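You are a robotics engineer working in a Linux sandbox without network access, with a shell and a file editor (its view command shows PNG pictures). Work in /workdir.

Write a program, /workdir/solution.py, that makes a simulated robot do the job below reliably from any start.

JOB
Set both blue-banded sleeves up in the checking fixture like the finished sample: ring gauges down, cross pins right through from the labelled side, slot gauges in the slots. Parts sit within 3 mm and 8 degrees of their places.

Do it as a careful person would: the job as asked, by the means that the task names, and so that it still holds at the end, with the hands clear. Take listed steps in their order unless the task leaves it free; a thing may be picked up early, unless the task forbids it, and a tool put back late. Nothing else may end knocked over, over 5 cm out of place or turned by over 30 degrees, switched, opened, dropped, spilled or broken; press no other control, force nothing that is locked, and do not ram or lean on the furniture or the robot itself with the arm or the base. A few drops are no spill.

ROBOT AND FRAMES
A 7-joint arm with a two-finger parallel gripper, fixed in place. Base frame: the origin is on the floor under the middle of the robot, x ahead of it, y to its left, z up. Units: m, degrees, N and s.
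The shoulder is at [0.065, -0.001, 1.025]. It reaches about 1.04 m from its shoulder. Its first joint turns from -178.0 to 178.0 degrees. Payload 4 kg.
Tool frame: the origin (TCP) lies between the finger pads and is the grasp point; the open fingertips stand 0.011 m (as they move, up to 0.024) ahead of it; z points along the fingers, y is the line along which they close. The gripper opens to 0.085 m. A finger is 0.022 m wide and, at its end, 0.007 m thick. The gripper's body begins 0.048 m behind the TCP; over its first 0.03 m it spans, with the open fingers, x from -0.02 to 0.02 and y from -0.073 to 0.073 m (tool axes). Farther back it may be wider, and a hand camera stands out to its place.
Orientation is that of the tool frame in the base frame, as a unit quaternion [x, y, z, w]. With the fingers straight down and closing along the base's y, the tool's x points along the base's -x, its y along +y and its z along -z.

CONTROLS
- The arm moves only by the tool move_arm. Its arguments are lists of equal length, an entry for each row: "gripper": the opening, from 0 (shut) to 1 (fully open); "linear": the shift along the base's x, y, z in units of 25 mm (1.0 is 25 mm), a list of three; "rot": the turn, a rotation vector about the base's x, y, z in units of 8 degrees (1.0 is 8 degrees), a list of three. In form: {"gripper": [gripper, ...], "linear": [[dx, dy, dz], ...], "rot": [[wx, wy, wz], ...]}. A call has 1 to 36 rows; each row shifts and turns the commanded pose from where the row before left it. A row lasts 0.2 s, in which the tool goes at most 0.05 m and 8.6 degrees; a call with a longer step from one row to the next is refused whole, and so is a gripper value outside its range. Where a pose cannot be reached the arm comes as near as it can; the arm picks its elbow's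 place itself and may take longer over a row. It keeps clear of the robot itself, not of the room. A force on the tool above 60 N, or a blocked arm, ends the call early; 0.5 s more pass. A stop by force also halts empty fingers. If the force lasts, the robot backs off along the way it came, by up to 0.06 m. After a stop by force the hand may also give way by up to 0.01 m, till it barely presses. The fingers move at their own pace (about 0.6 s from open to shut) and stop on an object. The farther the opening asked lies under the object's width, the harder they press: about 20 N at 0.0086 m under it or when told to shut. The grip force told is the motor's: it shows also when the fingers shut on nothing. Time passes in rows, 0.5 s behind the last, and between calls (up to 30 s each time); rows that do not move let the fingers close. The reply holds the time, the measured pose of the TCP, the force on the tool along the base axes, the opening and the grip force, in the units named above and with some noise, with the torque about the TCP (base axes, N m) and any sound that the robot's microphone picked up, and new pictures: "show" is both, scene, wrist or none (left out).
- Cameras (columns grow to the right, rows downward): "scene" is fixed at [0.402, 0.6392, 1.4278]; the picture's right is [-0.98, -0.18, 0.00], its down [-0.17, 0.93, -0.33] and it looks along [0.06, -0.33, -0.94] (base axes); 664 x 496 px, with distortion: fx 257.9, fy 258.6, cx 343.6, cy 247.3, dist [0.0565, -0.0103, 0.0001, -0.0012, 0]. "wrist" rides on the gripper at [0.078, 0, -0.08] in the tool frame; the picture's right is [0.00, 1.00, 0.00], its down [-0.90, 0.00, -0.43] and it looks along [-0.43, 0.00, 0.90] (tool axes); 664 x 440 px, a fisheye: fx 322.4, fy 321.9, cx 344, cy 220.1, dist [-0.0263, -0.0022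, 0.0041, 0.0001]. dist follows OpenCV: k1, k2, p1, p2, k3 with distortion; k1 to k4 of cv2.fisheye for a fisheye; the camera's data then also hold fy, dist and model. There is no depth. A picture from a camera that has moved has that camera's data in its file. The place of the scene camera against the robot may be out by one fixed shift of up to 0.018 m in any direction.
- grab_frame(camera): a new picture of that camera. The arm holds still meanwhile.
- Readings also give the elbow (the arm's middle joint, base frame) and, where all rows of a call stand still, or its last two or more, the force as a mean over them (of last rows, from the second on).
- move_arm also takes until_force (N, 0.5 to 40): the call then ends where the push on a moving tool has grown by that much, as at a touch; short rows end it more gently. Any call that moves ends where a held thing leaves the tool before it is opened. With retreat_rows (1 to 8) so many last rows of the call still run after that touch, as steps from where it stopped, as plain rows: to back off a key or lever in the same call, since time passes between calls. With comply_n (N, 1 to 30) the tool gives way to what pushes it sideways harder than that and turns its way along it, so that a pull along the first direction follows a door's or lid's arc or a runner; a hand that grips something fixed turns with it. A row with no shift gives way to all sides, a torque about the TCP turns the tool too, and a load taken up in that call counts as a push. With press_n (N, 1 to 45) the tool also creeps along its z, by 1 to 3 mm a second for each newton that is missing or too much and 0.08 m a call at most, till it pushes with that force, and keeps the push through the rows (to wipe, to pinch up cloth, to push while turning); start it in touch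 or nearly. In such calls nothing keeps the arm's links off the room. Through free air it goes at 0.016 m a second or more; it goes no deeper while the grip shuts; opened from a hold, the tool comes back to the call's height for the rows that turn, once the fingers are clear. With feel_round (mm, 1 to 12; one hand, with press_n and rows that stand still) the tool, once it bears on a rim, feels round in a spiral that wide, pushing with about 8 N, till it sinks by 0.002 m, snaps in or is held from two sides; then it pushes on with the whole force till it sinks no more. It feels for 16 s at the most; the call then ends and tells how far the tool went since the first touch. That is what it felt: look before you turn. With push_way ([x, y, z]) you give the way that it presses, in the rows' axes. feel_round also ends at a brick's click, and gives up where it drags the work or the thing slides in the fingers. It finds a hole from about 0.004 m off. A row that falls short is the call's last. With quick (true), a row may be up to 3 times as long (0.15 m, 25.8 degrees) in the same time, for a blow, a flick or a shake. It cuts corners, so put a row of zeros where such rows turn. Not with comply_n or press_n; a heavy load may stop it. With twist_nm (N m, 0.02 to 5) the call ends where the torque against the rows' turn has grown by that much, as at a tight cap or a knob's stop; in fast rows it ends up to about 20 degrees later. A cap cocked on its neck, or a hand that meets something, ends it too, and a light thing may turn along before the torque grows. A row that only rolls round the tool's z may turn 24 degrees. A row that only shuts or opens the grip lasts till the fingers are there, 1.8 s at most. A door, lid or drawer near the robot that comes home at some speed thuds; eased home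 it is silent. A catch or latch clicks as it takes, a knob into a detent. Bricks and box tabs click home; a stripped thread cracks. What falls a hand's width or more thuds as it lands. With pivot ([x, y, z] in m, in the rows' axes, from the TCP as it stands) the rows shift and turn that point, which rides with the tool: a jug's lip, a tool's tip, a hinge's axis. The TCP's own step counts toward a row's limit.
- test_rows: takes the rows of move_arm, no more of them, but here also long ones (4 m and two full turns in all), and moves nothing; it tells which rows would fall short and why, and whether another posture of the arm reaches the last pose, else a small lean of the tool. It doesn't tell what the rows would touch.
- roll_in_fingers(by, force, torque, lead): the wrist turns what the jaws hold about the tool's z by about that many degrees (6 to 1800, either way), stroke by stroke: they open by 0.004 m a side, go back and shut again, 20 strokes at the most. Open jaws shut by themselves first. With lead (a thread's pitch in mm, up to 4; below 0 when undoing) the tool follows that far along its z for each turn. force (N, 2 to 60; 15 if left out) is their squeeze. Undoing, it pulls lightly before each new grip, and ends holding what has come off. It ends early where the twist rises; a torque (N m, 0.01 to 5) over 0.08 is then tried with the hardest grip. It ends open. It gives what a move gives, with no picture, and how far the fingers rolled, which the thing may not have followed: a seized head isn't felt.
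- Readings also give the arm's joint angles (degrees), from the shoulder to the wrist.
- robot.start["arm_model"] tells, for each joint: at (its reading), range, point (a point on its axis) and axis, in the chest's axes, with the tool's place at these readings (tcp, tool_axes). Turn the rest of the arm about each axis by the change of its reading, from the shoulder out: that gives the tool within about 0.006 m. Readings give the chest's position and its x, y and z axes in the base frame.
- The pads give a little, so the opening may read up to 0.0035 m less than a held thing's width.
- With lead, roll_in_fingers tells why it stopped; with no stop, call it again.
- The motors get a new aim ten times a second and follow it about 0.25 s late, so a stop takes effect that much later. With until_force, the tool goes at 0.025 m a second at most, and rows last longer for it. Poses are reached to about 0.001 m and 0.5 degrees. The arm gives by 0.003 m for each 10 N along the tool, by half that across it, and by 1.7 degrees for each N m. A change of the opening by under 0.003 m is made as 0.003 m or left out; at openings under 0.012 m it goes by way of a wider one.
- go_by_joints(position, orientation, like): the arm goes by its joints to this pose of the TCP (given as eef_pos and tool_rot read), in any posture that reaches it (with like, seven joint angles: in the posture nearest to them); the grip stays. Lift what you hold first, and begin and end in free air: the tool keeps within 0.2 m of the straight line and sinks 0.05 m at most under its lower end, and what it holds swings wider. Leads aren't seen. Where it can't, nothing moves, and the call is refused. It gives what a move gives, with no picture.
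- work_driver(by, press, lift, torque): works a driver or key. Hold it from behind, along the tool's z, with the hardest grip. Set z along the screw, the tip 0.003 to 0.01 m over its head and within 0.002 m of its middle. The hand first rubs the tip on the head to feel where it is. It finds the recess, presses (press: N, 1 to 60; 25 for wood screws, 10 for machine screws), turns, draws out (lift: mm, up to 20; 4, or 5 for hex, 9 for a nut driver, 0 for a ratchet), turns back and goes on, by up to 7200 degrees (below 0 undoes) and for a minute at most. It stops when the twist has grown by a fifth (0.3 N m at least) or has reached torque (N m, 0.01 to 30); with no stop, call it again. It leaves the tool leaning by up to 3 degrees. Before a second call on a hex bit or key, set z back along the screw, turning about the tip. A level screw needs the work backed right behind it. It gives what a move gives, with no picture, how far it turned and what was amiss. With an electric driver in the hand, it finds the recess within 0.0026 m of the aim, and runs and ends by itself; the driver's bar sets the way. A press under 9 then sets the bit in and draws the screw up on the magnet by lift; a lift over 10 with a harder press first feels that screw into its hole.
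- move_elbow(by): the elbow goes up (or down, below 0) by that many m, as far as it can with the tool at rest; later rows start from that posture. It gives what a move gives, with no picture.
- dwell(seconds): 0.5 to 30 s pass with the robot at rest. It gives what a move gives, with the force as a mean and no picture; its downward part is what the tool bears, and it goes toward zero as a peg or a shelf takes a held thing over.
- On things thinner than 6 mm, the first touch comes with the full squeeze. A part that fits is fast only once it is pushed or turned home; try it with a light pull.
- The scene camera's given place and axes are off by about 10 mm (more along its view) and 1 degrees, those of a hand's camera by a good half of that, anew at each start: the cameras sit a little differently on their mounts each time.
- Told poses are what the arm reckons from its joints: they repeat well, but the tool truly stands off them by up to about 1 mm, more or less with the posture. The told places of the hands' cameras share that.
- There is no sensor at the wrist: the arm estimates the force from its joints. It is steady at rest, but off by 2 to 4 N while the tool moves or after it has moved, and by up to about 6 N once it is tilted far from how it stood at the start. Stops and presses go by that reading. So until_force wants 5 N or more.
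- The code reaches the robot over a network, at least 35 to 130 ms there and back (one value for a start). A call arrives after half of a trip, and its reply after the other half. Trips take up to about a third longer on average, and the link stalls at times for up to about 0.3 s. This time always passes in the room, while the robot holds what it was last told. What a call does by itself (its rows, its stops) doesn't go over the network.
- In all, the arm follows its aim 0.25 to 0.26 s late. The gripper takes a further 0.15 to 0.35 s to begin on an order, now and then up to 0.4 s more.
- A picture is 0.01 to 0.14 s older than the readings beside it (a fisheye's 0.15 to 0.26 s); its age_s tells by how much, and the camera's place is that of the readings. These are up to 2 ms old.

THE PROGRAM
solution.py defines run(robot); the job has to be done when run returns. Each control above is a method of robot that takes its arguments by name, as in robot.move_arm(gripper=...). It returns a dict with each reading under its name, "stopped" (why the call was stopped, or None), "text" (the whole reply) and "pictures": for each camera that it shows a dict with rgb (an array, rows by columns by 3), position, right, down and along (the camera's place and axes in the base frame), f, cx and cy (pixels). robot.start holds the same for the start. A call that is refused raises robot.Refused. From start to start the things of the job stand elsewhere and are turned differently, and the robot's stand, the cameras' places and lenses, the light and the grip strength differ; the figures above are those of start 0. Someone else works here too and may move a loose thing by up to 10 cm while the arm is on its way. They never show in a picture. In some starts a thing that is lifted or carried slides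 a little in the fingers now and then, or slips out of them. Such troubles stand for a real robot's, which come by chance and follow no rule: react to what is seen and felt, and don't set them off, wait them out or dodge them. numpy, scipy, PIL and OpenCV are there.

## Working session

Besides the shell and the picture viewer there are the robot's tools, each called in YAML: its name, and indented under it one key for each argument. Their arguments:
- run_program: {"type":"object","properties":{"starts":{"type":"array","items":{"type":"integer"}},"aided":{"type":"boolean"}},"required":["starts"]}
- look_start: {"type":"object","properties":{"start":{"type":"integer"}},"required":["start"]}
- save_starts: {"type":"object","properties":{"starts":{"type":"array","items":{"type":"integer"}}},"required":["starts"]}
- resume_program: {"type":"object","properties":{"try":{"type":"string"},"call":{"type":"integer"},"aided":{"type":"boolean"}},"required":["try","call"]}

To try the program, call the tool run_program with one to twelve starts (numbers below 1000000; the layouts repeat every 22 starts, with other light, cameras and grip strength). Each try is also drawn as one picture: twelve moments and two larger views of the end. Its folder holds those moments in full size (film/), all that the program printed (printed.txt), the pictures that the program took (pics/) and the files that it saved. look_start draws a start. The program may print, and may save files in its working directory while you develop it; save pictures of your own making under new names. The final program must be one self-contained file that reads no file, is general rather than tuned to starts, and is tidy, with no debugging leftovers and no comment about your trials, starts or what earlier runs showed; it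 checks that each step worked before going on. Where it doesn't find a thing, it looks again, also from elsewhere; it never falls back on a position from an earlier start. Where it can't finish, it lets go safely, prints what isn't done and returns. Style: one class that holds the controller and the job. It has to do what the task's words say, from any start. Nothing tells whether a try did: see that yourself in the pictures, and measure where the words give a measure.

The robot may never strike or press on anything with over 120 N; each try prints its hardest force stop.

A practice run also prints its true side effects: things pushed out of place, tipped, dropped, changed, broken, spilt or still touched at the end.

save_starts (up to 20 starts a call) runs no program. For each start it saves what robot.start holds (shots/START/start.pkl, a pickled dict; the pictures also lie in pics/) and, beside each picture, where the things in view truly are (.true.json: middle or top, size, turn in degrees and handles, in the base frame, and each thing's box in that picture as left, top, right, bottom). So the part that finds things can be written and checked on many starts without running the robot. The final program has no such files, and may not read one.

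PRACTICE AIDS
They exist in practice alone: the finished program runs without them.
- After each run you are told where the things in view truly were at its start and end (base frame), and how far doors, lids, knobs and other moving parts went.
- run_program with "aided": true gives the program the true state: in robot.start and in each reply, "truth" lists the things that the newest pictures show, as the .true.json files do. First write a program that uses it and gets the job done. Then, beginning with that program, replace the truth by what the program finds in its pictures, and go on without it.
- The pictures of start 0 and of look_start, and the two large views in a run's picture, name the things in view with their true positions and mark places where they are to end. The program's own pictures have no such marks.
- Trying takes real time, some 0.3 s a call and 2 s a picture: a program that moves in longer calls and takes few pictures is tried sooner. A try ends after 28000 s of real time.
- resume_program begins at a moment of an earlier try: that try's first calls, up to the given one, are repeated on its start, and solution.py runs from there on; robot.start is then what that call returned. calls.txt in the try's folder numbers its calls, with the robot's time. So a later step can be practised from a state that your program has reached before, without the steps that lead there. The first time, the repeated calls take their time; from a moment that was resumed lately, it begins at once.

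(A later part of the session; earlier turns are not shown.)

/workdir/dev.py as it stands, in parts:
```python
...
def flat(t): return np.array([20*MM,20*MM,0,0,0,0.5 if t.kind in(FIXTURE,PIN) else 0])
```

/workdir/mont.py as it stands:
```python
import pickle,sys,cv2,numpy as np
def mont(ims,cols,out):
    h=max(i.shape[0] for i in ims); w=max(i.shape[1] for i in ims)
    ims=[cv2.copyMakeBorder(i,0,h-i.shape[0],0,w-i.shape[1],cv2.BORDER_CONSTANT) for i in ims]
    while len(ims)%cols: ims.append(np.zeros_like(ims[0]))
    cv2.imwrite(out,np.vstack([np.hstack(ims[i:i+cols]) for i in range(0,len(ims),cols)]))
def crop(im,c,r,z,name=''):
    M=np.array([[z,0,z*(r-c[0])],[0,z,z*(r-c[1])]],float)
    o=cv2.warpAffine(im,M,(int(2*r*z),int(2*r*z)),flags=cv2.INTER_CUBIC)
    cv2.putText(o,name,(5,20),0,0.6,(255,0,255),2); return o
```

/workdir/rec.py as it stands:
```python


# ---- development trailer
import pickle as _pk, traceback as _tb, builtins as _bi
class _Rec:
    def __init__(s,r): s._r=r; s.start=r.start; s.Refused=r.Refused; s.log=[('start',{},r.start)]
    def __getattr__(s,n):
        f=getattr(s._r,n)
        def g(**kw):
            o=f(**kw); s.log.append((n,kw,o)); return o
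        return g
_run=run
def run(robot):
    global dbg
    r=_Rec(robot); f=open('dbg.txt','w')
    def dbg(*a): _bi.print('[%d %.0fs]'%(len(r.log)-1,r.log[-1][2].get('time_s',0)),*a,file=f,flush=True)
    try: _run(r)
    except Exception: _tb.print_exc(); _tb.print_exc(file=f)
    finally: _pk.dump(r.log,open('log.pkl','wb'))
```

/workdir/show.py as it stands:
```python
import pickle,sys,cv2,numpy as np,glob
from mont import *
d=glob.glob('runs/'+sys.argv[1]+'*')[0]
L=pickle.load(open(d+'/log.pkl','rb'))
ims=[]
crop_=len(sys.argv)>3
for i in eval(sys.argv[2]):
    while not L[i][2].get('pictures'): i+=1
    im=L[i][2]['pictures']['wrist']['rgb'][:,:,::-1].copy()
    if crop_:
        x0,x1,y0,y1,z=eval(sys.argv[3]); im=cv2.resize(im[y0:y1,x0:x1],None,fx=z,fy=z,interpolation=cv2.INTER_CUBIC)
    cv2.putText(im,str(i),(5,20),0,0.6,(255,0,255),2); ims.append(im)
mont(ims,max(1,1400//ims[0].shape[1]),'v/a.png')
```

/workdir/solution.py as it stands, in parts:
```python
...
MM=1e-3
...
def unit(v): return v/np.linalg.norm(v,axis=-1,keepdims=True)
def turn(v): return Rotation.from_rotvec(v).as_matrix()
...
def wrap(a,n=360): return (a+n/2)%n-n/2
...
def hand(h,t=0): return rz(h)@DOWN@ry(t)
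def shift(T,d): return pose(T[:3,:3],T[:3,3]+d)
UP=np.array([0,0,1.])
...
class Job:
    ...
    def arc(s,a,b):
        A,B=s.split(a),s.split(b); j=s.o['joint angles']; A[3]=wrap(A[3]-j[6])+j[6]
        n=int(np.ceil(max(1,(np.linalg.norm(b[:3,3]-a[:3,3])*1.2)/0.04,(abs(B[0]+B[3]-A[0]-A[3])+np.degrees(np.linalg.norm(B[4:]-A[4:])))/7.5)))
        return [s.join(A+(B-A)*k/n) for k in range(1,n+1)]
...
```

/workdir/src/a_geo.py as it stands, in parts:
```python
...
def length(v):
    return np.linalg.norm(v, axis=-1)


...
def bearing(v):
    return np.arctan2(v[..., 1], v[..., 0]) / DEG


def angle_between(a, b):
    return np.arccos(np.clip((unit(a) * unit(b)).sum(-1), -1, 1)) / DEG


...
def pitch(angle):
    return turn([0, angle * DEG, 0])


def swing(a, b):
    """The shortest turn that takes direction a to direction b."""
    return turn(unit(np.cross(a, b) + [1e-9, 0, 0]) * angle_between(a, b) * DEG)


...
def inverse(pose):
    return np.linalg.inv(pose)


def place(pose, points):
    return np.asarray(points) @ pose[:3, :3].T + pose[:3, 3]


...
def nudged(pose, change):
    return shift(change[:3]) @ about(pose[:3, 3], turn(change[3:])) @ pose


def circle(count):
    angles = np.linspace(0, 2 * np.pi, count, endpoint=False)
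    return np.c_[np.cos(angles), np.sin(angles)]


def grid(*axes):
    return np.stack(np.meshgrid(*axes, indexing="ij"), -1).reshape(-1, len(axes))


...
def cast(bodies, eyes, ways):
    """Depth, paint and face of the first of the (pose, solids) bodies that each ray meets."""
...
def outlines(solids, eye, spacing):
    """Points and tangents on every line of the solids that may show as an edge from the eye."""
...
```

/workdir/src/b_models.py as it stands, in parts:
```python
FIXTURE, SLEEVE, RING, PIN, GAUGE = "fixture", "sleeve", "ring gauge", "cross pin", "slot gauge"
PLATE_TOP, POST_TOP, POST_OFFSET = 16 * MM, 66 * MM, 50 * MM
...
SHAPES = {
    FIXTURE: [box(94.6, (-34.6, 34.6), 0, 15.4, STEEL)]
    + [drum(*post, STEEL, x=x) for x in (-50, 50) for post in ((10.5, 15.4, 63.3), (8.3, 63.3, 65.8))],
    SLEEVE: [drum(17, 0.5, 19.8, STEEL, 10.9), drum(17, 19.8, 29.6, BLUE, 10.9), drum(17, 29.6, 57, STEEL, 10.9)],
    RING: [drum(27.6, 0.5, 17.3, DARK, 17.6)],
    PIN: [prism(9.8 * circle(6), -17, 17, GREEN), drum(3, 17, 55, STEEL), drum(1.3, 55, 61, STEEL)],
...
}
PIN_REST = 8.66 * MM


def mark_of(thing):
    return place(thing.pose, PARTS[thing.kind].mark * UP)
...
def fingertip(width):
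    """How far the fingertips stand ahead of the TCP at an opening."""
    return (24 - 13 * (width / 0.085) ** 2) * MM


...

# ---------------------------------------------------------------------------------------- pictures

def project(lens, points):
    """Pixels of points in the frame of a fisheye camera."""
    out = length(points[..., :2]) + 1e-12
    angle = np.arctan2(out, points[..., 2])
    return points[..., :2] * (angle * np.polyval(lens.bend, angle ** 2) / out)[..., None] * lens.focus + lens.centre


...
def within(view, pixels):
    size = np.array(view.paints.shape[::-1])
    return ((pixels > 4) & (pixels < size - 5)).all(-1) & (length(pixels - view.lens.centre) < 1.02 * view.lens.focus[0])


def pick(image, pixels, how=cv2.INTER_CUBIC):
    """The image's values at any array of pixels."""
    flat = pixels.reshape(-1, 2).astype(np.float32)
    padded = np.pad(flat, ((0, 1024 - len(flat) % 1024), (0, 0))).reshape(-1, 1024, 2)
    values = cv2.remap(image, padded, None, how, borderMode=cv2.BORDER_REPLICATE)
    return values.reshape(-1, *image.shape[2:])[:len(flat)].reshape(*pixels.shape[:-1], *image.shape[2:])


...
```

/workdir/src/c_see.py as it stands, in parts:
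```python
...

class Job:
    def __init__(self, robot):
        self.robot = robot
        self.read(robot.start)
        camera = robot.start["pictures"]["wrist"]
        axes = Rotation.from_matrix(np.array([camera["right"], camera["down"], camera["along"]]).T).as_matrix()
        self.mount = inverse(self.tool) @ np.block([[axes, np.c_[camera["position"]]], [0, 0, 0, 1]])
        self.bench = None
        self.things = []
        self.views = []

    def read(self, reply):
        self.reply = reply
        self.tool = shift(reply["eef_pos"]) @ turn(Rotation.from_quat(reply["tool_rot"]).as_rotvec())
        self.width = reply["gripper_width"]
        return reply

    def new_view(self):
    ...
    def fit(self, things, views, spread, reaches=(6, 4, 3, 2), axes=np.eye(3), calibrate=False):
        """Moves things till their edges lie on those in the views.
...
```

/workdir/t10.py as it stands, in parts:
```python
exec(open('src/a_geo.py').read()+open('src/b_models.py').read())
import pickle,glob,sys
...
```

```bash
cd /workdir && python3 - <<'E'
s=open('src/b_models.py').read()
s=s.replace('''

# ---------------------------------------------------------------------------------------- pictures
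''','''

def hand_hull(width):
    """Points on the outside of the hand: fingers, knuckles, palm, camera, housing and wrist."""
    half, tip = width / MM / 2, fingertip(width) / MM
    both = (-1, 1)
    return MM * np.concatenate([
        grid((-11, 0, 11), np.outer(both, (half + 2, half + 8)).ravel(), [tip]),
        grid((-10, 10), np.multiply(both, half + 17), [tip - 14]),
        grid((-14, 14), np.multiply(both, half + 30), [tip - 42]),
        grid((-20, 0, 20), (-70, -35, 0, 35, 70), [-52]),
        grid((55, 85, 112), (-45, 0, 45), (-62, -110)),
        grid((-85, -60), (-38, 0, 38), (-105, -160)),
        *(np.c_[radius * circle(8), np.full(8, z)] for radius, z in ((40, -68), (48, -130), (48, -200)))])


def grip_turn(heading, tilt=0):
    """Fingers down and the camera's side toward the heading; a tilt swings the fingers to that side."""
    return yaw(heading) @ turn([np.pi, 0, 0]) @ pitch(tilt)


# ---------------------------------------------------------------------------------------- pictures
''')
s=s.replace('''PIN_REST = 8.66 * MM
''','''PIN_REST = 8.66 * MM
UPPER_ARM, FOREARM, WRIST_TO_TCP, FULL_OPENING = 0.4208, 0.3144, 0.3095, 0.085
CELL = 4 * MM
''')
open('src/b_models.py','w').write(s)
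s=open('src/c_see.py').read()
s=s.replace('''        self.bench = None
''','''        self.shoulder = np.add(robot.start["chest position"], [robot.start["arm_model"]["point"][0][0], 0, 0])
        self.aim = self.tool
        self.opening = FULL_OPENING
        self.held = None
        self.bench = None
        self.fixture = None
        self.clutter = None
''')
s=s.replace('''class Job:
''','''class Mishap(Exception):
    """A step went wrong; the job goes on from whatever is then seen."""


class Job:
''')
s=s.replace('''        self.width = reply["gripper_width"]
''','''        self.width = reply["gripper_width"]
''')
open('src/c_see.py','w').write(s)
E
cat > src/e_move.py <<'E'

    # -------------------------------------------------------------------------------------- moving

    def follow(self, poses, **options):
        """Runs the tool through poses, a row for each. Tells whether it got to the last."""
        for first in range(0, len(poses), 36):
            batch = poses[first:first + 36]
            rows = np.array([gap(a, b) for a, b in zip([self.aim] + batch, batch)])
            reply = self.read(self.robot.move_arm(
                gripper=[self.opening / FULL_OPENING] * len(rows), linear=(rows[:, :3] / 0.025).tolist(),
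                rot=(rows[:, 3:] / (8 * DEG)).tolist(), **options))
            # Rows count from the commanded pose, which the arm follows with some play.
            lag = gap(batch[-1], self.tool)
            cut_short = bool(reply["stopped"]) or length(lag[:3]) > 10 * MM
            self.aim = self.tool if cut_short or length(lag[:3]) > 1.5 * MM else nudged(batch[-1], 0.6 * lag)
            if self.held:
                self.held.pose = self.tool @ self.held.grip
                if self.width < self.held.width - 5 * MM:
                    raise Mishap(f"the {self.held.kind} slipped out of the fingers")
            if cut_short:
                dbg("stopped", reply["stopped"], lag[:3] / MM)
                return False
        return True

    def glide(self, goal, step=0.015, **options):
        """Moves the tool straight to a pose."""
        way = gap(self.aim, goal)
        count = int(max(length(way[:3]) / step, length(way[3:]) / (4 * DEG))) + 1
        return self.follow([nudged(self.aim, way * (row + 1) / count) for row in range(count)], **options)

    def settle(self, goal):
        for _ in range(3):
            if length(goal[:3, 3] - self.tool[:3, 3]) > 0.5 * MM:
                self.follow([goal] * 2)

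    def set_fingers(self, width):
        self.opening = min(width, FULL_OPENING)
        self.follow([self.aim] * 3)

    def look(self):
        self.follow([self.aim] * 2, show="wrist")
        return self.new_view()

    def lean_and_heading(self, tool):
        lean = swing(-UP, tool[:3, 2])
        return gap(np.eye(4), lean)[3:], bearing(lean[:3, :3].T @ tool[:3, 0])

    def crossing_poses(self, goal):
        """Poses on a level way from the tool to over a goal, turning the way round that the wrist allows."""
        (lean, heading), (last_lean, last_heading) = self.lean_and_heading(self.aim), self.lean_and_heading(goal)
        outward, last_outward = bearing(self.aim[:3, 3] - self.shoulder), bearing(goal[:3, 3] - self.shoulder)
        wrist = self.reply["joint angles"][6]
        twist = wrist + wrap(heading - outward - wrist)
        last_twist = twist + wrap(last_heading - last_outward - twist)
        if abs(last_twist) > 185:
            last_twist = wrap(last_twist)
        swivel = wrap(last_outward - outward) + last_twist - twist
        across = (goal[:3, 3] - self.aim[:3, 3]) * [1, 1, 0]
        count = int(max(length(across) / (0.025 if self.held else 0.04), (abs(swivel) + length(last_lean - lean) / DEG) / 7)) + 1
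        return np.array([shift(self.aim[:3, 3] + share * across) @ turn(lean + share * (last_lean - lean))
                         @ grip_turn(heading + share * swivel) for share in np.arange(count + 1) / count])

    def travel(self, goal):
        """Goes up, across and down to a pose, high enough for the hand and its load to clear everything."""
        poses = self.crossing_poses(goal)
        level = max(self.aim[2, 3], goal[2, 3])
        if self.bench is not None:
            points = hand_hull(max(self.width, self.opening))
            if self.held:
                points = np.r_[points, place(self.held.grip, outlines(SHAPES[self.held.kind], UP, 8 * MM)[0])]
            depth = self.depths(poses, points, self.relief(self.held, 16 * MM)).max()
            level = max(level, min(self.aim[2, 3] + depth + 0.025, self.bench + 0.24))
        poses[:, 2, 3] = level
        rise, sink = (int(np.ceil((level - end[2, 3]) / 0.02 - 0.05)) for end in (self.aim, goal))
        path = ([shift(UP * (level - self.aim[2, 3]) * (row + 1) / rise) @ self.aim for row in range(rise)] + list(poses[1:])
                + [shift(UP * (level - goal[2, 3]) * row / sink) @ goal for row in reversed(range(sink))])
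        if not self.follow(path):
            raise Mishap("the arm was stopped on its way")

    # ------------------------------------------------------------------------------------ planning

    def strain(self, tools):
        """How awkward tool poses are for the arm; above 100 where it can't take them."""
        fingers = tools[..., :3, 2]
        wrist = tools[..., :3, 3] - WRIST_TO_TCP * fingers - self.shoulder
        span, ahead = length(wrist), unit(wrist)
        opening = np.arccos(np.clip((FOREARM ** 2 + span ** 2 - UPPER_ARM ** 2) / (2 * FOREARM * span), -1, 1))
        forearm = ahead * np.cos(opening)[..., None] - unit(UP - ahead * ahead[..., 2:]) * np.sin(opening)[..., None]
        bend, lean = angle_between(forearm, fingers), angle_between(fingers, -UP)
        twist = abs(wrap(bearing(tools[..., :3, 1]) + 90 - bearing(wrist)))
        return (np.interp(span, (0.27, 0.33, 0.69, 0.72, 0.725), (200, 0, 0, 6, 200))
                + np.interp(bend, (0, 22, 98, 110, 114), (8, 0, 0, 6, 200))
                + np.interp(twist, (0, 130, 180), (0, 1, 4)) + np.interp(lean, (0, 30, 60, 65), (0, 2, 8, 200)))

    def carve(self, views):
        """Lowers the map of unknown clutter wherever the views look through to the bare bench."""
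        if self.clutter is None:
            self.corner = self.fixture.pose[:2, 3] - 0.7
            self.clutter = np.full((350, 350), 0.16, np.float32)
        cells = self.corner + grid(*map(np.arange, self.clutter.shape)) * CELL
        for view in views:
            pale = cv2.erode(np.isin(view.paints, (BENCH, STEEL)).astype(np.uint8), np.ones((5, 5)))
            _, patches, stats, _ = cv2.connectedComponentsWithStats(pale)
            bare = (stats[patches, cv2.CC_STAT_AREA] > 0.06 * pale.size) * pale
            camera = view.tool @ self.mount
            near = np.flatnonzero(length(cells - camera[:2, 3]) < 1.7 * (camera[2, 3] - self.bench))
            for height in (0, 0.01, 0.02, 0.035, 0.05, 0.07, 0.09, 0.12):
                near = near[self.clutter.flat[near] > height]
                pixels = project(view.lens, place(inverse(camera), np.c_[cells[near], np.full(len(near), self.bench + height)]))
                self.clutter.flat[near[within(view, pixels) & (pick(bare, pixels, cv2.INTER_NEAREST) > 0)]] = height

    def relief(self, without, margin):
        """Heights over the bench of all but one thing, widened by a margin."""
        if self.clutter is None:
            return None
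        known, explained = np.zeros_like(self.clutter), np.zeros_like(self.clutter)
        for thing in self.things:
            half = 26 if thing is self.fixture else 17
            cells = grid(*[np.arange(-half, half + 1)] * 2) + ((thing.pose[:2, 3] - self.corner) / CELL).astype(int)
            cells = np.clip(cells, 0, len(known) - 1)
            above = np.c_[self.corner + cells * CELL, np.full(len(cells), self.bench + 1)]
            heights = np.maximum(1 - cast([(thing.pose, SHAPES[thing.kind])], above, np.tile(-UP, (len(cells), 1)))[0], 0)
            for layer in [explained] * (thing is not self.held) + [known] * (thing is not without):
                np.maximum.at(layer, tuple(cells.T), heights)
        on_bench = cv2.fillConvexPoly(np.zeros_like(known), cv2.convexHull(cv2.findNonZero(np.uint8(self.clutter == 0))), 1)
        unknown = self.clutter * on_bench * (self.clutter > widen(explained + 0.02 * (explained > 0), 16 * MM))
        return widen(np.maximum(known, unknown), margin)

    def depths(self, tools, points, relief):
        """How deep points of the hand lie in the relief at each tool pose; below 0 where they are clear."""
        where = points @ np.swapaxes(tools[..., :3, :3], -1, -2) + tools[..., None, :3, 3]
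        if relief is None:
            return self.bench + 0.1 - where[..., 2]
        cells = np.clip(np.rint((where[..., :2] - self.corner) / CELL).astype(int), 0, len(relief) - 1)
        return self.bench + relief[cells[..., 0], cells[..., 1]] - where[..., 2]

    def cost(self, tools, width, without=None):
        """How poor tool poses are, for the arm's reach and for the room round the hand."""
        points, total = hand_hull(width), self.strain(tools)
        for margin, weight in ((0, 0.8), (4 * MM, 0.3), (12 * MM, 0.06)):
            depth = self.depths(tools, points, self.relief(without, margin)) / MM
            total += weight * np.minimum(depth, 40).max(-1, initial=0)
        lowest = (points @ tools[..., 2, :3, None])[..., 0].min(-1) + tools[..., 2, 3]
        return total + 200 * (lowest < self.bench + MM)

    def look_at(self, target, heading, tilt, distance):
        """Takes a picture of a point, from as near to the given side as the arm and the room allow."""
        changes = grid(np.arange(-60, 61, 15), np.arange(-10, 41, 10), (0, 0.03, 0.06, 0.1))
        tools = np.array([shift(target) @ grip_turn(heading + more_heading, tilt + more_tilt)
                          @ shift(-place(self.mount, (distance + farther) * UP))
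                          for more_heading, more_tilt, farther in changes])
        costs = self.cost(shift(-0.03 * UP) @ tools, FULL_OPENING) + abs(changes) @ (0.1, 0.3, 100)
        self.opening = 0 if self.held else FULL_OPENING
        self.travel(tools[costs.argmin()])
        return self.look()
E
cat >> src/b_models.py <<'E'

def widen(heights, margin):
    size = 2 * round(margin / CELL) + 1
    return cv2.dilate(heights, cv2.getStructuringElement(cv2.MORPH_ELLIPSE, (size, size)))

E
cat > src/f_fixture.py <<'E'

    # --------------------------------------------------------------------------------- the fixture

    def spot_plate(self, view, benches):
        """The pose at which a steel rectangle of the plate's size, with bare bench round it, fits a view best."""
        camera, best = view.tool @ self.mount, (1.3, None)
        stencil = grid(*[np.arange(-28, 29) * CELL] * 2)
        stencils = []
        for heading in range(0, 180, 5):
            outside = (abs(stencil @ yaw(heading)[:2, :2]) - (95 * MM, 35 * MM)).max(1).reshape(57, 57)
            stencils.append([heading] + [np.float32(area / area.sum()) for area in (outside < 0, abs(outside - 7 * MM) < 6 * MM)])
        cells = camera[:2, 3] + grid(*[np.arange(-110, 110) * CELL] * 2).reshape(220, 220, 2)
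        for bench in benches:
            pixels = project(view.lens, place(inverse(camera), np.dstack([cells, np.full((220, 220), bench + PLATE_TOP)])))
            paints = pick(view.paints, pixels, cv2.INTER_NEAREST) * within(view, pixels)
            steel, bare = np.float32(paints == STEEL) + 0.5 * np.float32(paints >= DARK), np.float32(paints == BENCH)
            for heading, inside, rim in stencils:
                scores = cv2.filter2D(steel, -1, inside) + cv2.filter2D(bare, -1, rim)
                if scores.max() > best[0]:
                    best = scores.max(), shift(np.r_[cells.reshape(-1, 2)[scores.argmax()], bench]) @ yaw(heading)
        dbg("plate", best[0])
        return best[1]

    def find_fixture(self):
        """Looks along the bench, to both sides of where the arm starts, till the fixture shows."""
        ahead, height = bearing(self.tool[:3, 3] - self.shoulder), self.shoulder[2]
        for radius in (0.55, 0.42, 0.68):
            for heading in sorted(range(-60, 121, 30), key=lambda heading: abs(heading - (ahead + 30) / 2)):
                self.travel(shift(self.shoulder) @ yaw(heading) @ shift([radius, 0, 0]) @ grip_turn(0, 22))
                view = self.look()
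                pose = self.spot_plate(view, height - np.arange(0.16, 0.42, 0.015))
                if pose is not None:
                    fixture = SimpleNamespace(kind=FIXTURE, pose=pose)
                    self.fit([fixture], [view], lambda _: np.array([0.02, 0.02, 0.02, 0, 0, 0.2]), (8, 6, 4, 3, 2))
                    dbg("fixture", fixture.support, fixture.pose[:3, 3] / MM)
                    if fixture.support > 0.55:
                        self.fixture, self.bench = fixture, fixture.pose[2, 3]
                        self.things.append(fixture)
                        return
        raise Mishap("the fixture was not found")

    def lettering(self, side, views):
        """How strongly print shows on one long side of the plate."""
        strip = grid(np.arange(-44, 44, 0.5), [35 * side], np.arange(5, 11.1, 1.5)) * MM
        contrasts = [0]
        for view in views:
            camera = view.tool @ self.mount
            sights = place(self.fixture.pose, strip) - camera[:3, 3]
            pixels = project(view.lens, sights @ camera[:3, :3])
            facing = -side * unit(sights.mean(0)) @ self.fixture.pose[:3, 1]
            hidden = cast([view.hand], camera[:3, 3], unit(sights))[0] < length(sights)
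            if facing > 0.35 and within(view, pixels).all() and not hidden.any():
                grey = pick(view.image, pixels).mean(1).reshape(-1, 5)
                contrasts.append((grey - cv2.blur(grey, (1, 21))).std() / grey.mean())
        return max(contrasts)

    def get_bearings(self):
        """Finds the fixture and its labelled side, and calibrates the camera on it."""
        self.find_fixture()
        fixture = self.fixture
        if fixture.pose[:3, 1] @ (fixture.pose[:3, 3] - self.shoulder) < 0:
            fixture.pose = fixture.pose @ yaw(180)
        first, outward = len(self.views) - 1, bearing(fixture.pose[:3, 1])
        for heading, tilt, distance in ((0, 55, 0.24), (80, 10, 0.22), (0, -12, 0.24), (-80, 10, 0.22), (-40, 45, 0.22)):
            self.look_at(place(fixture.pose, 0.03 * UP), outward + heading, tilt, distance)
            self.fit([fixture], self.views[first:], on_the_level, (14, 10, 7, 5, 3), calibrate=True)
            dbg("cal", self.mount[:3, 3] / MM, self.bench / MM, fixture.support)
        front, back = (self.lettering(side, self.views[first:]) for side in (-1, 1))
        dbg("label", front, back)
        if back > front:
            fixture.pose = fixture.pose @ yaw(180)
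        self.carve(self.views[first:])
E
cat >> src/b_models.py <<'E'

def on_the_level(thing):
    """How far a thing that stands on the bench may be off: only along the bench and about the upright."""
    return np.array([10 * MM, 10 * MM, 0, 0, 0, 10 * DEG * (thing.kind in (FIXTURE, PIN))])

E
cat > build.sh <<'E'
#!/bin/bash
cd /workdir; cat src/*.py > solution.py; cat "$@" rec.py >> solution.py
E
chmod +x build.sh
cat > x_survey.py <<'E'

np.set_printoptions(suppress=True,precision=2,linewidth=200)
def run(robot):
    j=Job(robot); j.get_bearings(); F=j.fixture.pose
    for x,y in ((0.12,-0.05),(0.32,-0.05),(0.25,0.12),(0,0.15),(-0.25,0.12),(-0.32,-0.05),(-0.12,-0.05)):
        t=place(F,[x,y,0]); j.look_at(t,bearing(t-j.shoulder),25,0.32)
    for h,t,d in ((40,45,.2),(120,0,.2),(0,20,.18),(-120,0,.2)):
        j.look_at(place(F,0.03*UP),bearing(F[:3,1])+h,t,d)
E
./build.sh x_survey.py
```

```text
(no output)
```

run_program:
  starts: [0,9,12,13]
  aided: true

```text
start 0: the program ran to its end; ended at 93 s after 34 calls; force stops 0; side effects: none; picture: runs/009_start0/film.png
truly, at the start (base frame, m): ring gauge middle [0.498, 0.533, 0.744], turned -131.0 degrees; blue-banded sleeve middle [0.593, 0.659, 0.764], turned 119.0 degrees; cross pin middle [0.437, 0.398, 0.743], turned 143.0 degrees; slot gauge middle [0.413, 0.577, 0.75], turned 73.0 degrees; ring gauge middle [0.736, 0.265, 0.744], turned -157.0 degrees; blue-banded sleeve middle [0.446, 0.023, 0.764], turned 140.0 degrees; cross pin middle [0.468, 0.28, 0.743], turned 12.0 degrees; slot gauge middle [0.501, 0.119, 0.75], turned -57.0 degrees
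truly, at the end (base frame, m): ring gauge middle [0.498, 0.533, 0.744], turned -131.0 degrees; blue-banded sleeve middle [0.593, 0.659, 0.764], turned 119.0 degrees; cross pin middle [0.437, 0.398, 0.743], turned 143.0 degrees; slot gauge middle [0.413, 0.577, 0.75], turned 73.0 degrees; ring gauge middle [0.736, 0.265, 0.744], turned -157.0 degrees; blue-banded sleeve middle [0.446, 0.023, 0.764], turned 140.0 degrees; cross pin middle [0.468, 0.28, 0.743], turned 12.0 degrees; slot gauge middle [0.501, 0.119, 0.75], turned -57.0 degrees; checking fixture middle [0.55, 0.37, 0.768], turned -90.0 degrees; bore plug middle [0.715, 0.185, 0.753], turned -180.0 degrees; bore plug middle [0.695, 0.15, 0.753], turned -180.0 degrees; pulse button middle [0.805, 0.242, 0.81], slid to -0.0 (shut 0.0, open 0.004); demagnetiser power switch middle [0.88, 0.242, 0.816], turned to 0.0 degrees (shut 0.0, open 60.0); glued sample middle [0.561, 0.74, 0.784], turned -90.0 degrees; rusty blank middle [0.95, 0.51, 0.765], turned -180.0 degrees
truly, parts that move: pulse button slides from 0 (shut) to 4 (open) mm: -0 at the start, -0 to -0 on the way, -0 at the end; demagnetiser power switch turns from 0 (shut) to 60 (open) degrees: 0 at the start, 0 to 0 on the way, 0 at the end; vice jaw slides from 0 (shut) to 36 (open) mm: 0 at the start, 0 to 0 on the way, 0 at the end; comparator head slides from 0 (shut) to 42 (open) mm: 0.3 at the start, 0.3 to 0.3 on the way, 0.3 at the end; comparator power button slides from 0 (shut) to 4 (open) mm: -0 at the start, -0 to -0 on the way, -0 at the end; vice crank turns from 0 (shut) to 3240 (open) degrees: 0 at the start, 0 to 0 on the way, 0 at the end

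start 9: the program ran to its end; ended at 95 s after 34 calls; force stops 0; side effects: none; picture: runs/009_start9/film.png
truly, at the start (base frame, m): ring gauge middle [0.529, 0.421, 0.744], turned 166.0 degrees; blue-banded sleeve middle [0.344, 0.326, 0.764], turned 73.0 degrees; cross pin middle [0.406, 0.273, 0.743], turned 115.0 degrees; slot gauge middle [0.442, 0.386, 0.75], turned -170.0 degrees; ring gauge middle [0.763, 0.266, 0.744], turned -130.0 degrees; blue-banded sleeve middle [0.777, 0.036, 0.764], turned 141.0 degrees; cross pin middle [0.673, 0.066, 0.743], turned -95.0 degrees; slot gauge middle [0.726, 0.0, 0.75], turned -127.0 degrees; checking fixture middle [0.622, 0.226, 0.768], turned -45.0 degrees
truly, at the end (base frame, m): ring gauge middle [0.529, 0.421, 0.744], turned 166.0 degrees; blue-banded sleeve middle [0.344, 0.326, 0.764], turned 73.0 degrees; cross pin middle [0.406, 0.273, 0.743], turned 115.0 degrees; slot gauge middle [0.442, 0.386, 0.75], turned -170.0 degrees; ring gauge middle [0.763, 0.266, 0.744], turned -130.0 degrees; blue-banded sleeve middle [0.777, 0.036, 0.764], turned 141.0 degrees; cross pin middle [0.673, 0.066, 0.743], turned -95.0 degrees; slot gauge middle [0.726, 0.0, 0.75], turned -127.0 degrees; checking fixture middle [0.622, 0.226, 0.768], turned -45.0 degrees; bore plug middle [0.87, 0.212, 0.753], turned -135.0 degrees; bore plug middle [0.88, 0.173, 0.753], turned -135.0 degrees; pulse button middle [0.893, 0.316, 0.81], slid to -0.0 (shut 0.0, open 0.004); demagnetiser power switch middle [0.946, 0.369, 0.816], turned to 0.0 degrees (shut 0.0, open 60.0); glued sample middle [0.368, 0.496, 0.784], turned -45.0 degrees; vice jaw middle [0.543, 0.645, 0.784], slid to 0.0 (shut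 0.0, open 0.036)
truly, parts that move: pulse button slides from 0 (shut) to 4 (open) mm: -0 at the start, -0 to -0 on the way, -0 at the end; vice jaw slides from 0 (shut) to 36 (open) mm: 0 at the start, 0 to 0 on the way, 0 at the end; demagnetiser power switch turns from 0 (shut) to 60 (open) degrees: 0 at the start, 0 to 0 on the way, 0 at the end; comparator head slides from 0 (shut) to 42 (open) mm: 0.3 at the start, 0.3 to 0.3 on the way, 0.3 at the end; comparator power button slides from 0 (shut) to 4 (open) mm: -0 at the start, -0 to -0 on the way, -0 at the end; vice crank turns from 0 (shut) to 3240 (open) degrees: 0 at the start, 0 to 0 on the way, 0 at the end

start 12: the program ran to its end; ended at 92 s after 34 calls; force stops 0; side effects: none; picture: runs/009_start12/film.png
truly, at the start (base frame, m): ring gauge middle [0.517, 0.49, 0.744], turned 85.0 degrees; blue-banded sleeve middle [0.344, 0.389, 0.764], turned 24.0 degrees; cross pin middle [0.465, 0.318, 0.743], turned -22.0 degrees; slot gauge middle [0.398, 0.485, 0.75], turned 46.0 degrees; ring gauge middle [0.69, 0.417, 0.744], turned 86.0 degrees; blue-banded sleeve middle [0.75, 0.057, 0.764], turned -107.0 degrees; cross pin middle [0.619, 0.088, 0.743], turned 17.0 degrees; slot gauge middle [0.622, 0.183, 0.75], turned 73.0 degrees; checking fixture middle [0.587, 0.332, 0.768], turned -45.0 degrees; bore plug middle [0.834, 0.318, 0.753], turned -135.0 degrees; bore plug middle [0.845, 0.279, 0.753], turned -135.0 degrees
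truly, at the end (base frame, m): ring gauge middle [0.517, 0.49, 0.744], turned 85.0 degrees; blue-banded sleeve middle [0.344, 0.389, 0.764], turned 24.0 degrees; cross pin middle [0.465, 0.318, 0.743], turned -22.0 degrees; slot gauge middle [0.398, 0.485, 0.75], turned 46.0 degrees; ring gauge middle [0.69, 0.417, 0.744], turned 86.0 degrees; cross pin middle [0.619, 0.088, 0.743], turned 17.0 degrees; slot gauge middle [0.622, 0.183, 0.75], turned 73.0 degrees; checking fixture middle [0.587, 0.332, 0.768], turned -45.0 degrees; bore plug middle [0.834, 0.318, 0.753], turned -135.0 degrees; bore plug middle [0.845, 0.279, 0.753], turned -135.0 degrees; pulse button middle [0.858, 0.422, 0.81], slid to -0.0 (shut 0.0, open 0.004); demagnetiser power switch middle [0.911, 0.475, 0.816], turned to 0.0 degrees (shut 0.0, open 60.0); glued sample middle [0.333, 0.602, 0.784], turned -45.0 degrees
truly, parts that move: pulse button slides from 0 (shut) to 4 (open) mm: -0 at the start, -0 to -0 on the way, -0 at the end; demagnetiser power switch turns from 0 (shut) to 60 (open) degrees: 0 at the start, 0 to 0 on the way, 0 at the end; vice jaw slides from 0 (shut) to 36 (open) mm: 0 at the start, 0 to 0 on the way, 0 at the end; comparator head slides from 0 (shut) to 42 (open) mm: 0.3 at the start, 0.3 to 0.3 on the way, 0.3 at the end; comparator power button slides from 0 (shut) to 4 (open) mm: -0 at the start, -0 to -0 on the way, -0 at the end; vice crank turns from 0 (shut) to 3240 (open) degrees: 0 at the start, 0 to 0 on the way, 0 at the end

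start 13: the program ran to its end; ended at 95 s after 34 calls; force stops 0; side effects: none; picture: runs/009_start13/film.png
truly, at the start (base frame, m): ring gauge middle [0.681, 0.37, 0.744], turned 65.0 degrees; blue-banded sleeve middle [0.477, 0.449, 0.764], turned -49.0 degrees; cross pin middle [0.459, 0.236, 0.743], turned -28.0 degrees; slot gauge middle [0.418, 0.349, 0.75], turned 127.0 degrees; ring gauge middle [0.739, 0.099, 0.744], turned 31.0 degrees; blue-banded sleeve middle [0.905, 0.057, 0.764], turned -117.0 degrees; cross pin middle [0.615, 0.028, 0.743], turned -169.0 degrees; slot gauge middle [0.807, -0.008, 0.75], turned -146.0 degrees
truly, at the end (base frame, m): ring gauge middle [0.681, 0.37, 0.744], turned 65.0 degrees; blue-banded sleeve middle [0.477, 0.449, 0.764], turned -49.0 degrees; cross pin middle [0.459, 0.236, 0.743], turned -28.0 degrees; slot gauge middle [0.418, 0.349, 0.75], turned 127.0 degrees; ring gauge middle [0.739, 0.099, 0.744], turned 31.0 degrees; blue-banded sleeve middle [0.905, 0.057, 0.764], turned -117.0 degrees; cross pin middle [0.615, 0.028, 0.743], turned -169.0 degrees; checking fixture middle [0.622, 0.226, 0.768], turned -45.0 degrees; bore plug middle [0.87, 0.212, 0.753], turned -135.0 degrees; bore plug middle [0.88, 0.173, 0.753], turned -135.0 degrees; pulse button middle [0.893, 0.316, 0.81], slid to -0.0 (shut 0.0, open 0.004); demagnetiser power switch middle [0.946, 0.369, 0.816], turned to 0.0 degrees (shut 0.0, open 60.0); glued sample middle [0.368, 0.496, 0.784], turned -45.0 degrees; rusty blank middle [0.806, 0.608, 0.765], turned -135.0 degrees
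truly, parts that move: pulse button slides from 0 (shut) to 4 (open) mm: -0 at the start, -0 to -0 on the way, -0 at the end; demagnetiser power switch turns from 0 (shut) to 60 (open) degrees: 0 at the start, 0 to 0 on the way, 0 at the end; vice jaw slides from 0 (shut) to 36 (open) mm: 0 at the start, 0 to 0 on the way, 0 at the end; comparator head slides from 0 (shut) to 42 (open) mm: 0.3 at the start, 0.3 to 0.3 on the way, 0.3 at the end; comparator power button slides from 0 (shut) to 4 (open) mm: -0 at the start, -0 to -0 on the way, -0 at the end; vice crank turns from 0 (shut) to 3240 (open) degrees: 0 at the start, 0 to 0 on the way, 0 at the end
```

```bash
cd /workdir && cat runs/009_start0/printed.txt; for s in 0 9 12 13; do cat runs/009_start$s/dbg.txt | tr '\n' ';' | sed 's/\([0-9]\.[0-9][0-9]\)[0-9]*/\1/g'; echo; done; python3 show.py 009_start13 "range(2,34,2)" "(0,664,0,440,0.52)"
```

```text
[2 6s] plate 1.75;[2 6s] fixture 0.74 [549.41 376.53 740.26];[4 27s] cal [ 71.04  -1.96 -83.91] 741.23 0.74;[6 33s] cal [ 69.09  -2.29 -81.5 ] 738.48 0.79;[8 38s] cal [ 67.53  -1.16 -77.93] 734.90 0.78;[10 43s] cal [ 67.71  -0.72 -77.77] 734.78 0.79;[12 47s] cal [ 67.89  -0.73 -77.57] 734.68 0.80;[12 47s] label 0.05 0;
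[2 8s] plate 1.96;[2 8s] fixture 0.92 [626.29 224.88 723.95];[4 27s] cal [ 76.68  -4.32 -88.3 ] 732.18 0.84;[6 33s] cal [ 81.36  -4.28 -89.95] 735.75 0.85;[8 38s] cal [ 80.86  -4.89 -89.54] 735.09 0.84;[10 43s] cal [ 80.91  -4.96 -89.61] 735.06 0.85;[12 48s] cal [ 80.9   -5.13 -89.51] 734.83 0.80;[12 48s] label 0 0;
[2 7s] plate 1.87;[2 7s] fixture 0.91 [588.   332.89 735.89];[4 27s] cal [ 74.4    3.92 -77.09] 733.28 0.82;[6 32s] cal [ 74.05   3.63 -76.92] 733.19 0.85;[8 37s] cal [ 76.29   2.78 -77.83] 735.23 0.84;[10 42s] cal [ 76.13   2.5  -77.87] 735.24 0.84;[12 46s] cal [ 76.05   2.36 -78.06] 735.29 0.82;[12 46s] label 0 0;
[2 8s] plate 1.81;[2 8s] fixture 0.82 [626.16 228.56 740.3 ];[4 29s] cal [ 75.61   0.89 -80.83] 738.03 0.73;[6 34s] cal [ 73.15  -0.36 -78.54] 734.51 0.78;[8 39s] cal [ 73.82  -0.6  -78.96] 734.93 0.80;[10 44s] cal [ 74.01  -0.43 -78.91] 734.90 0.81;[12 49s] cal [ 74.01  -0.46 -78.88] 734.79 0.81;[12 49s] label 0 0;
```

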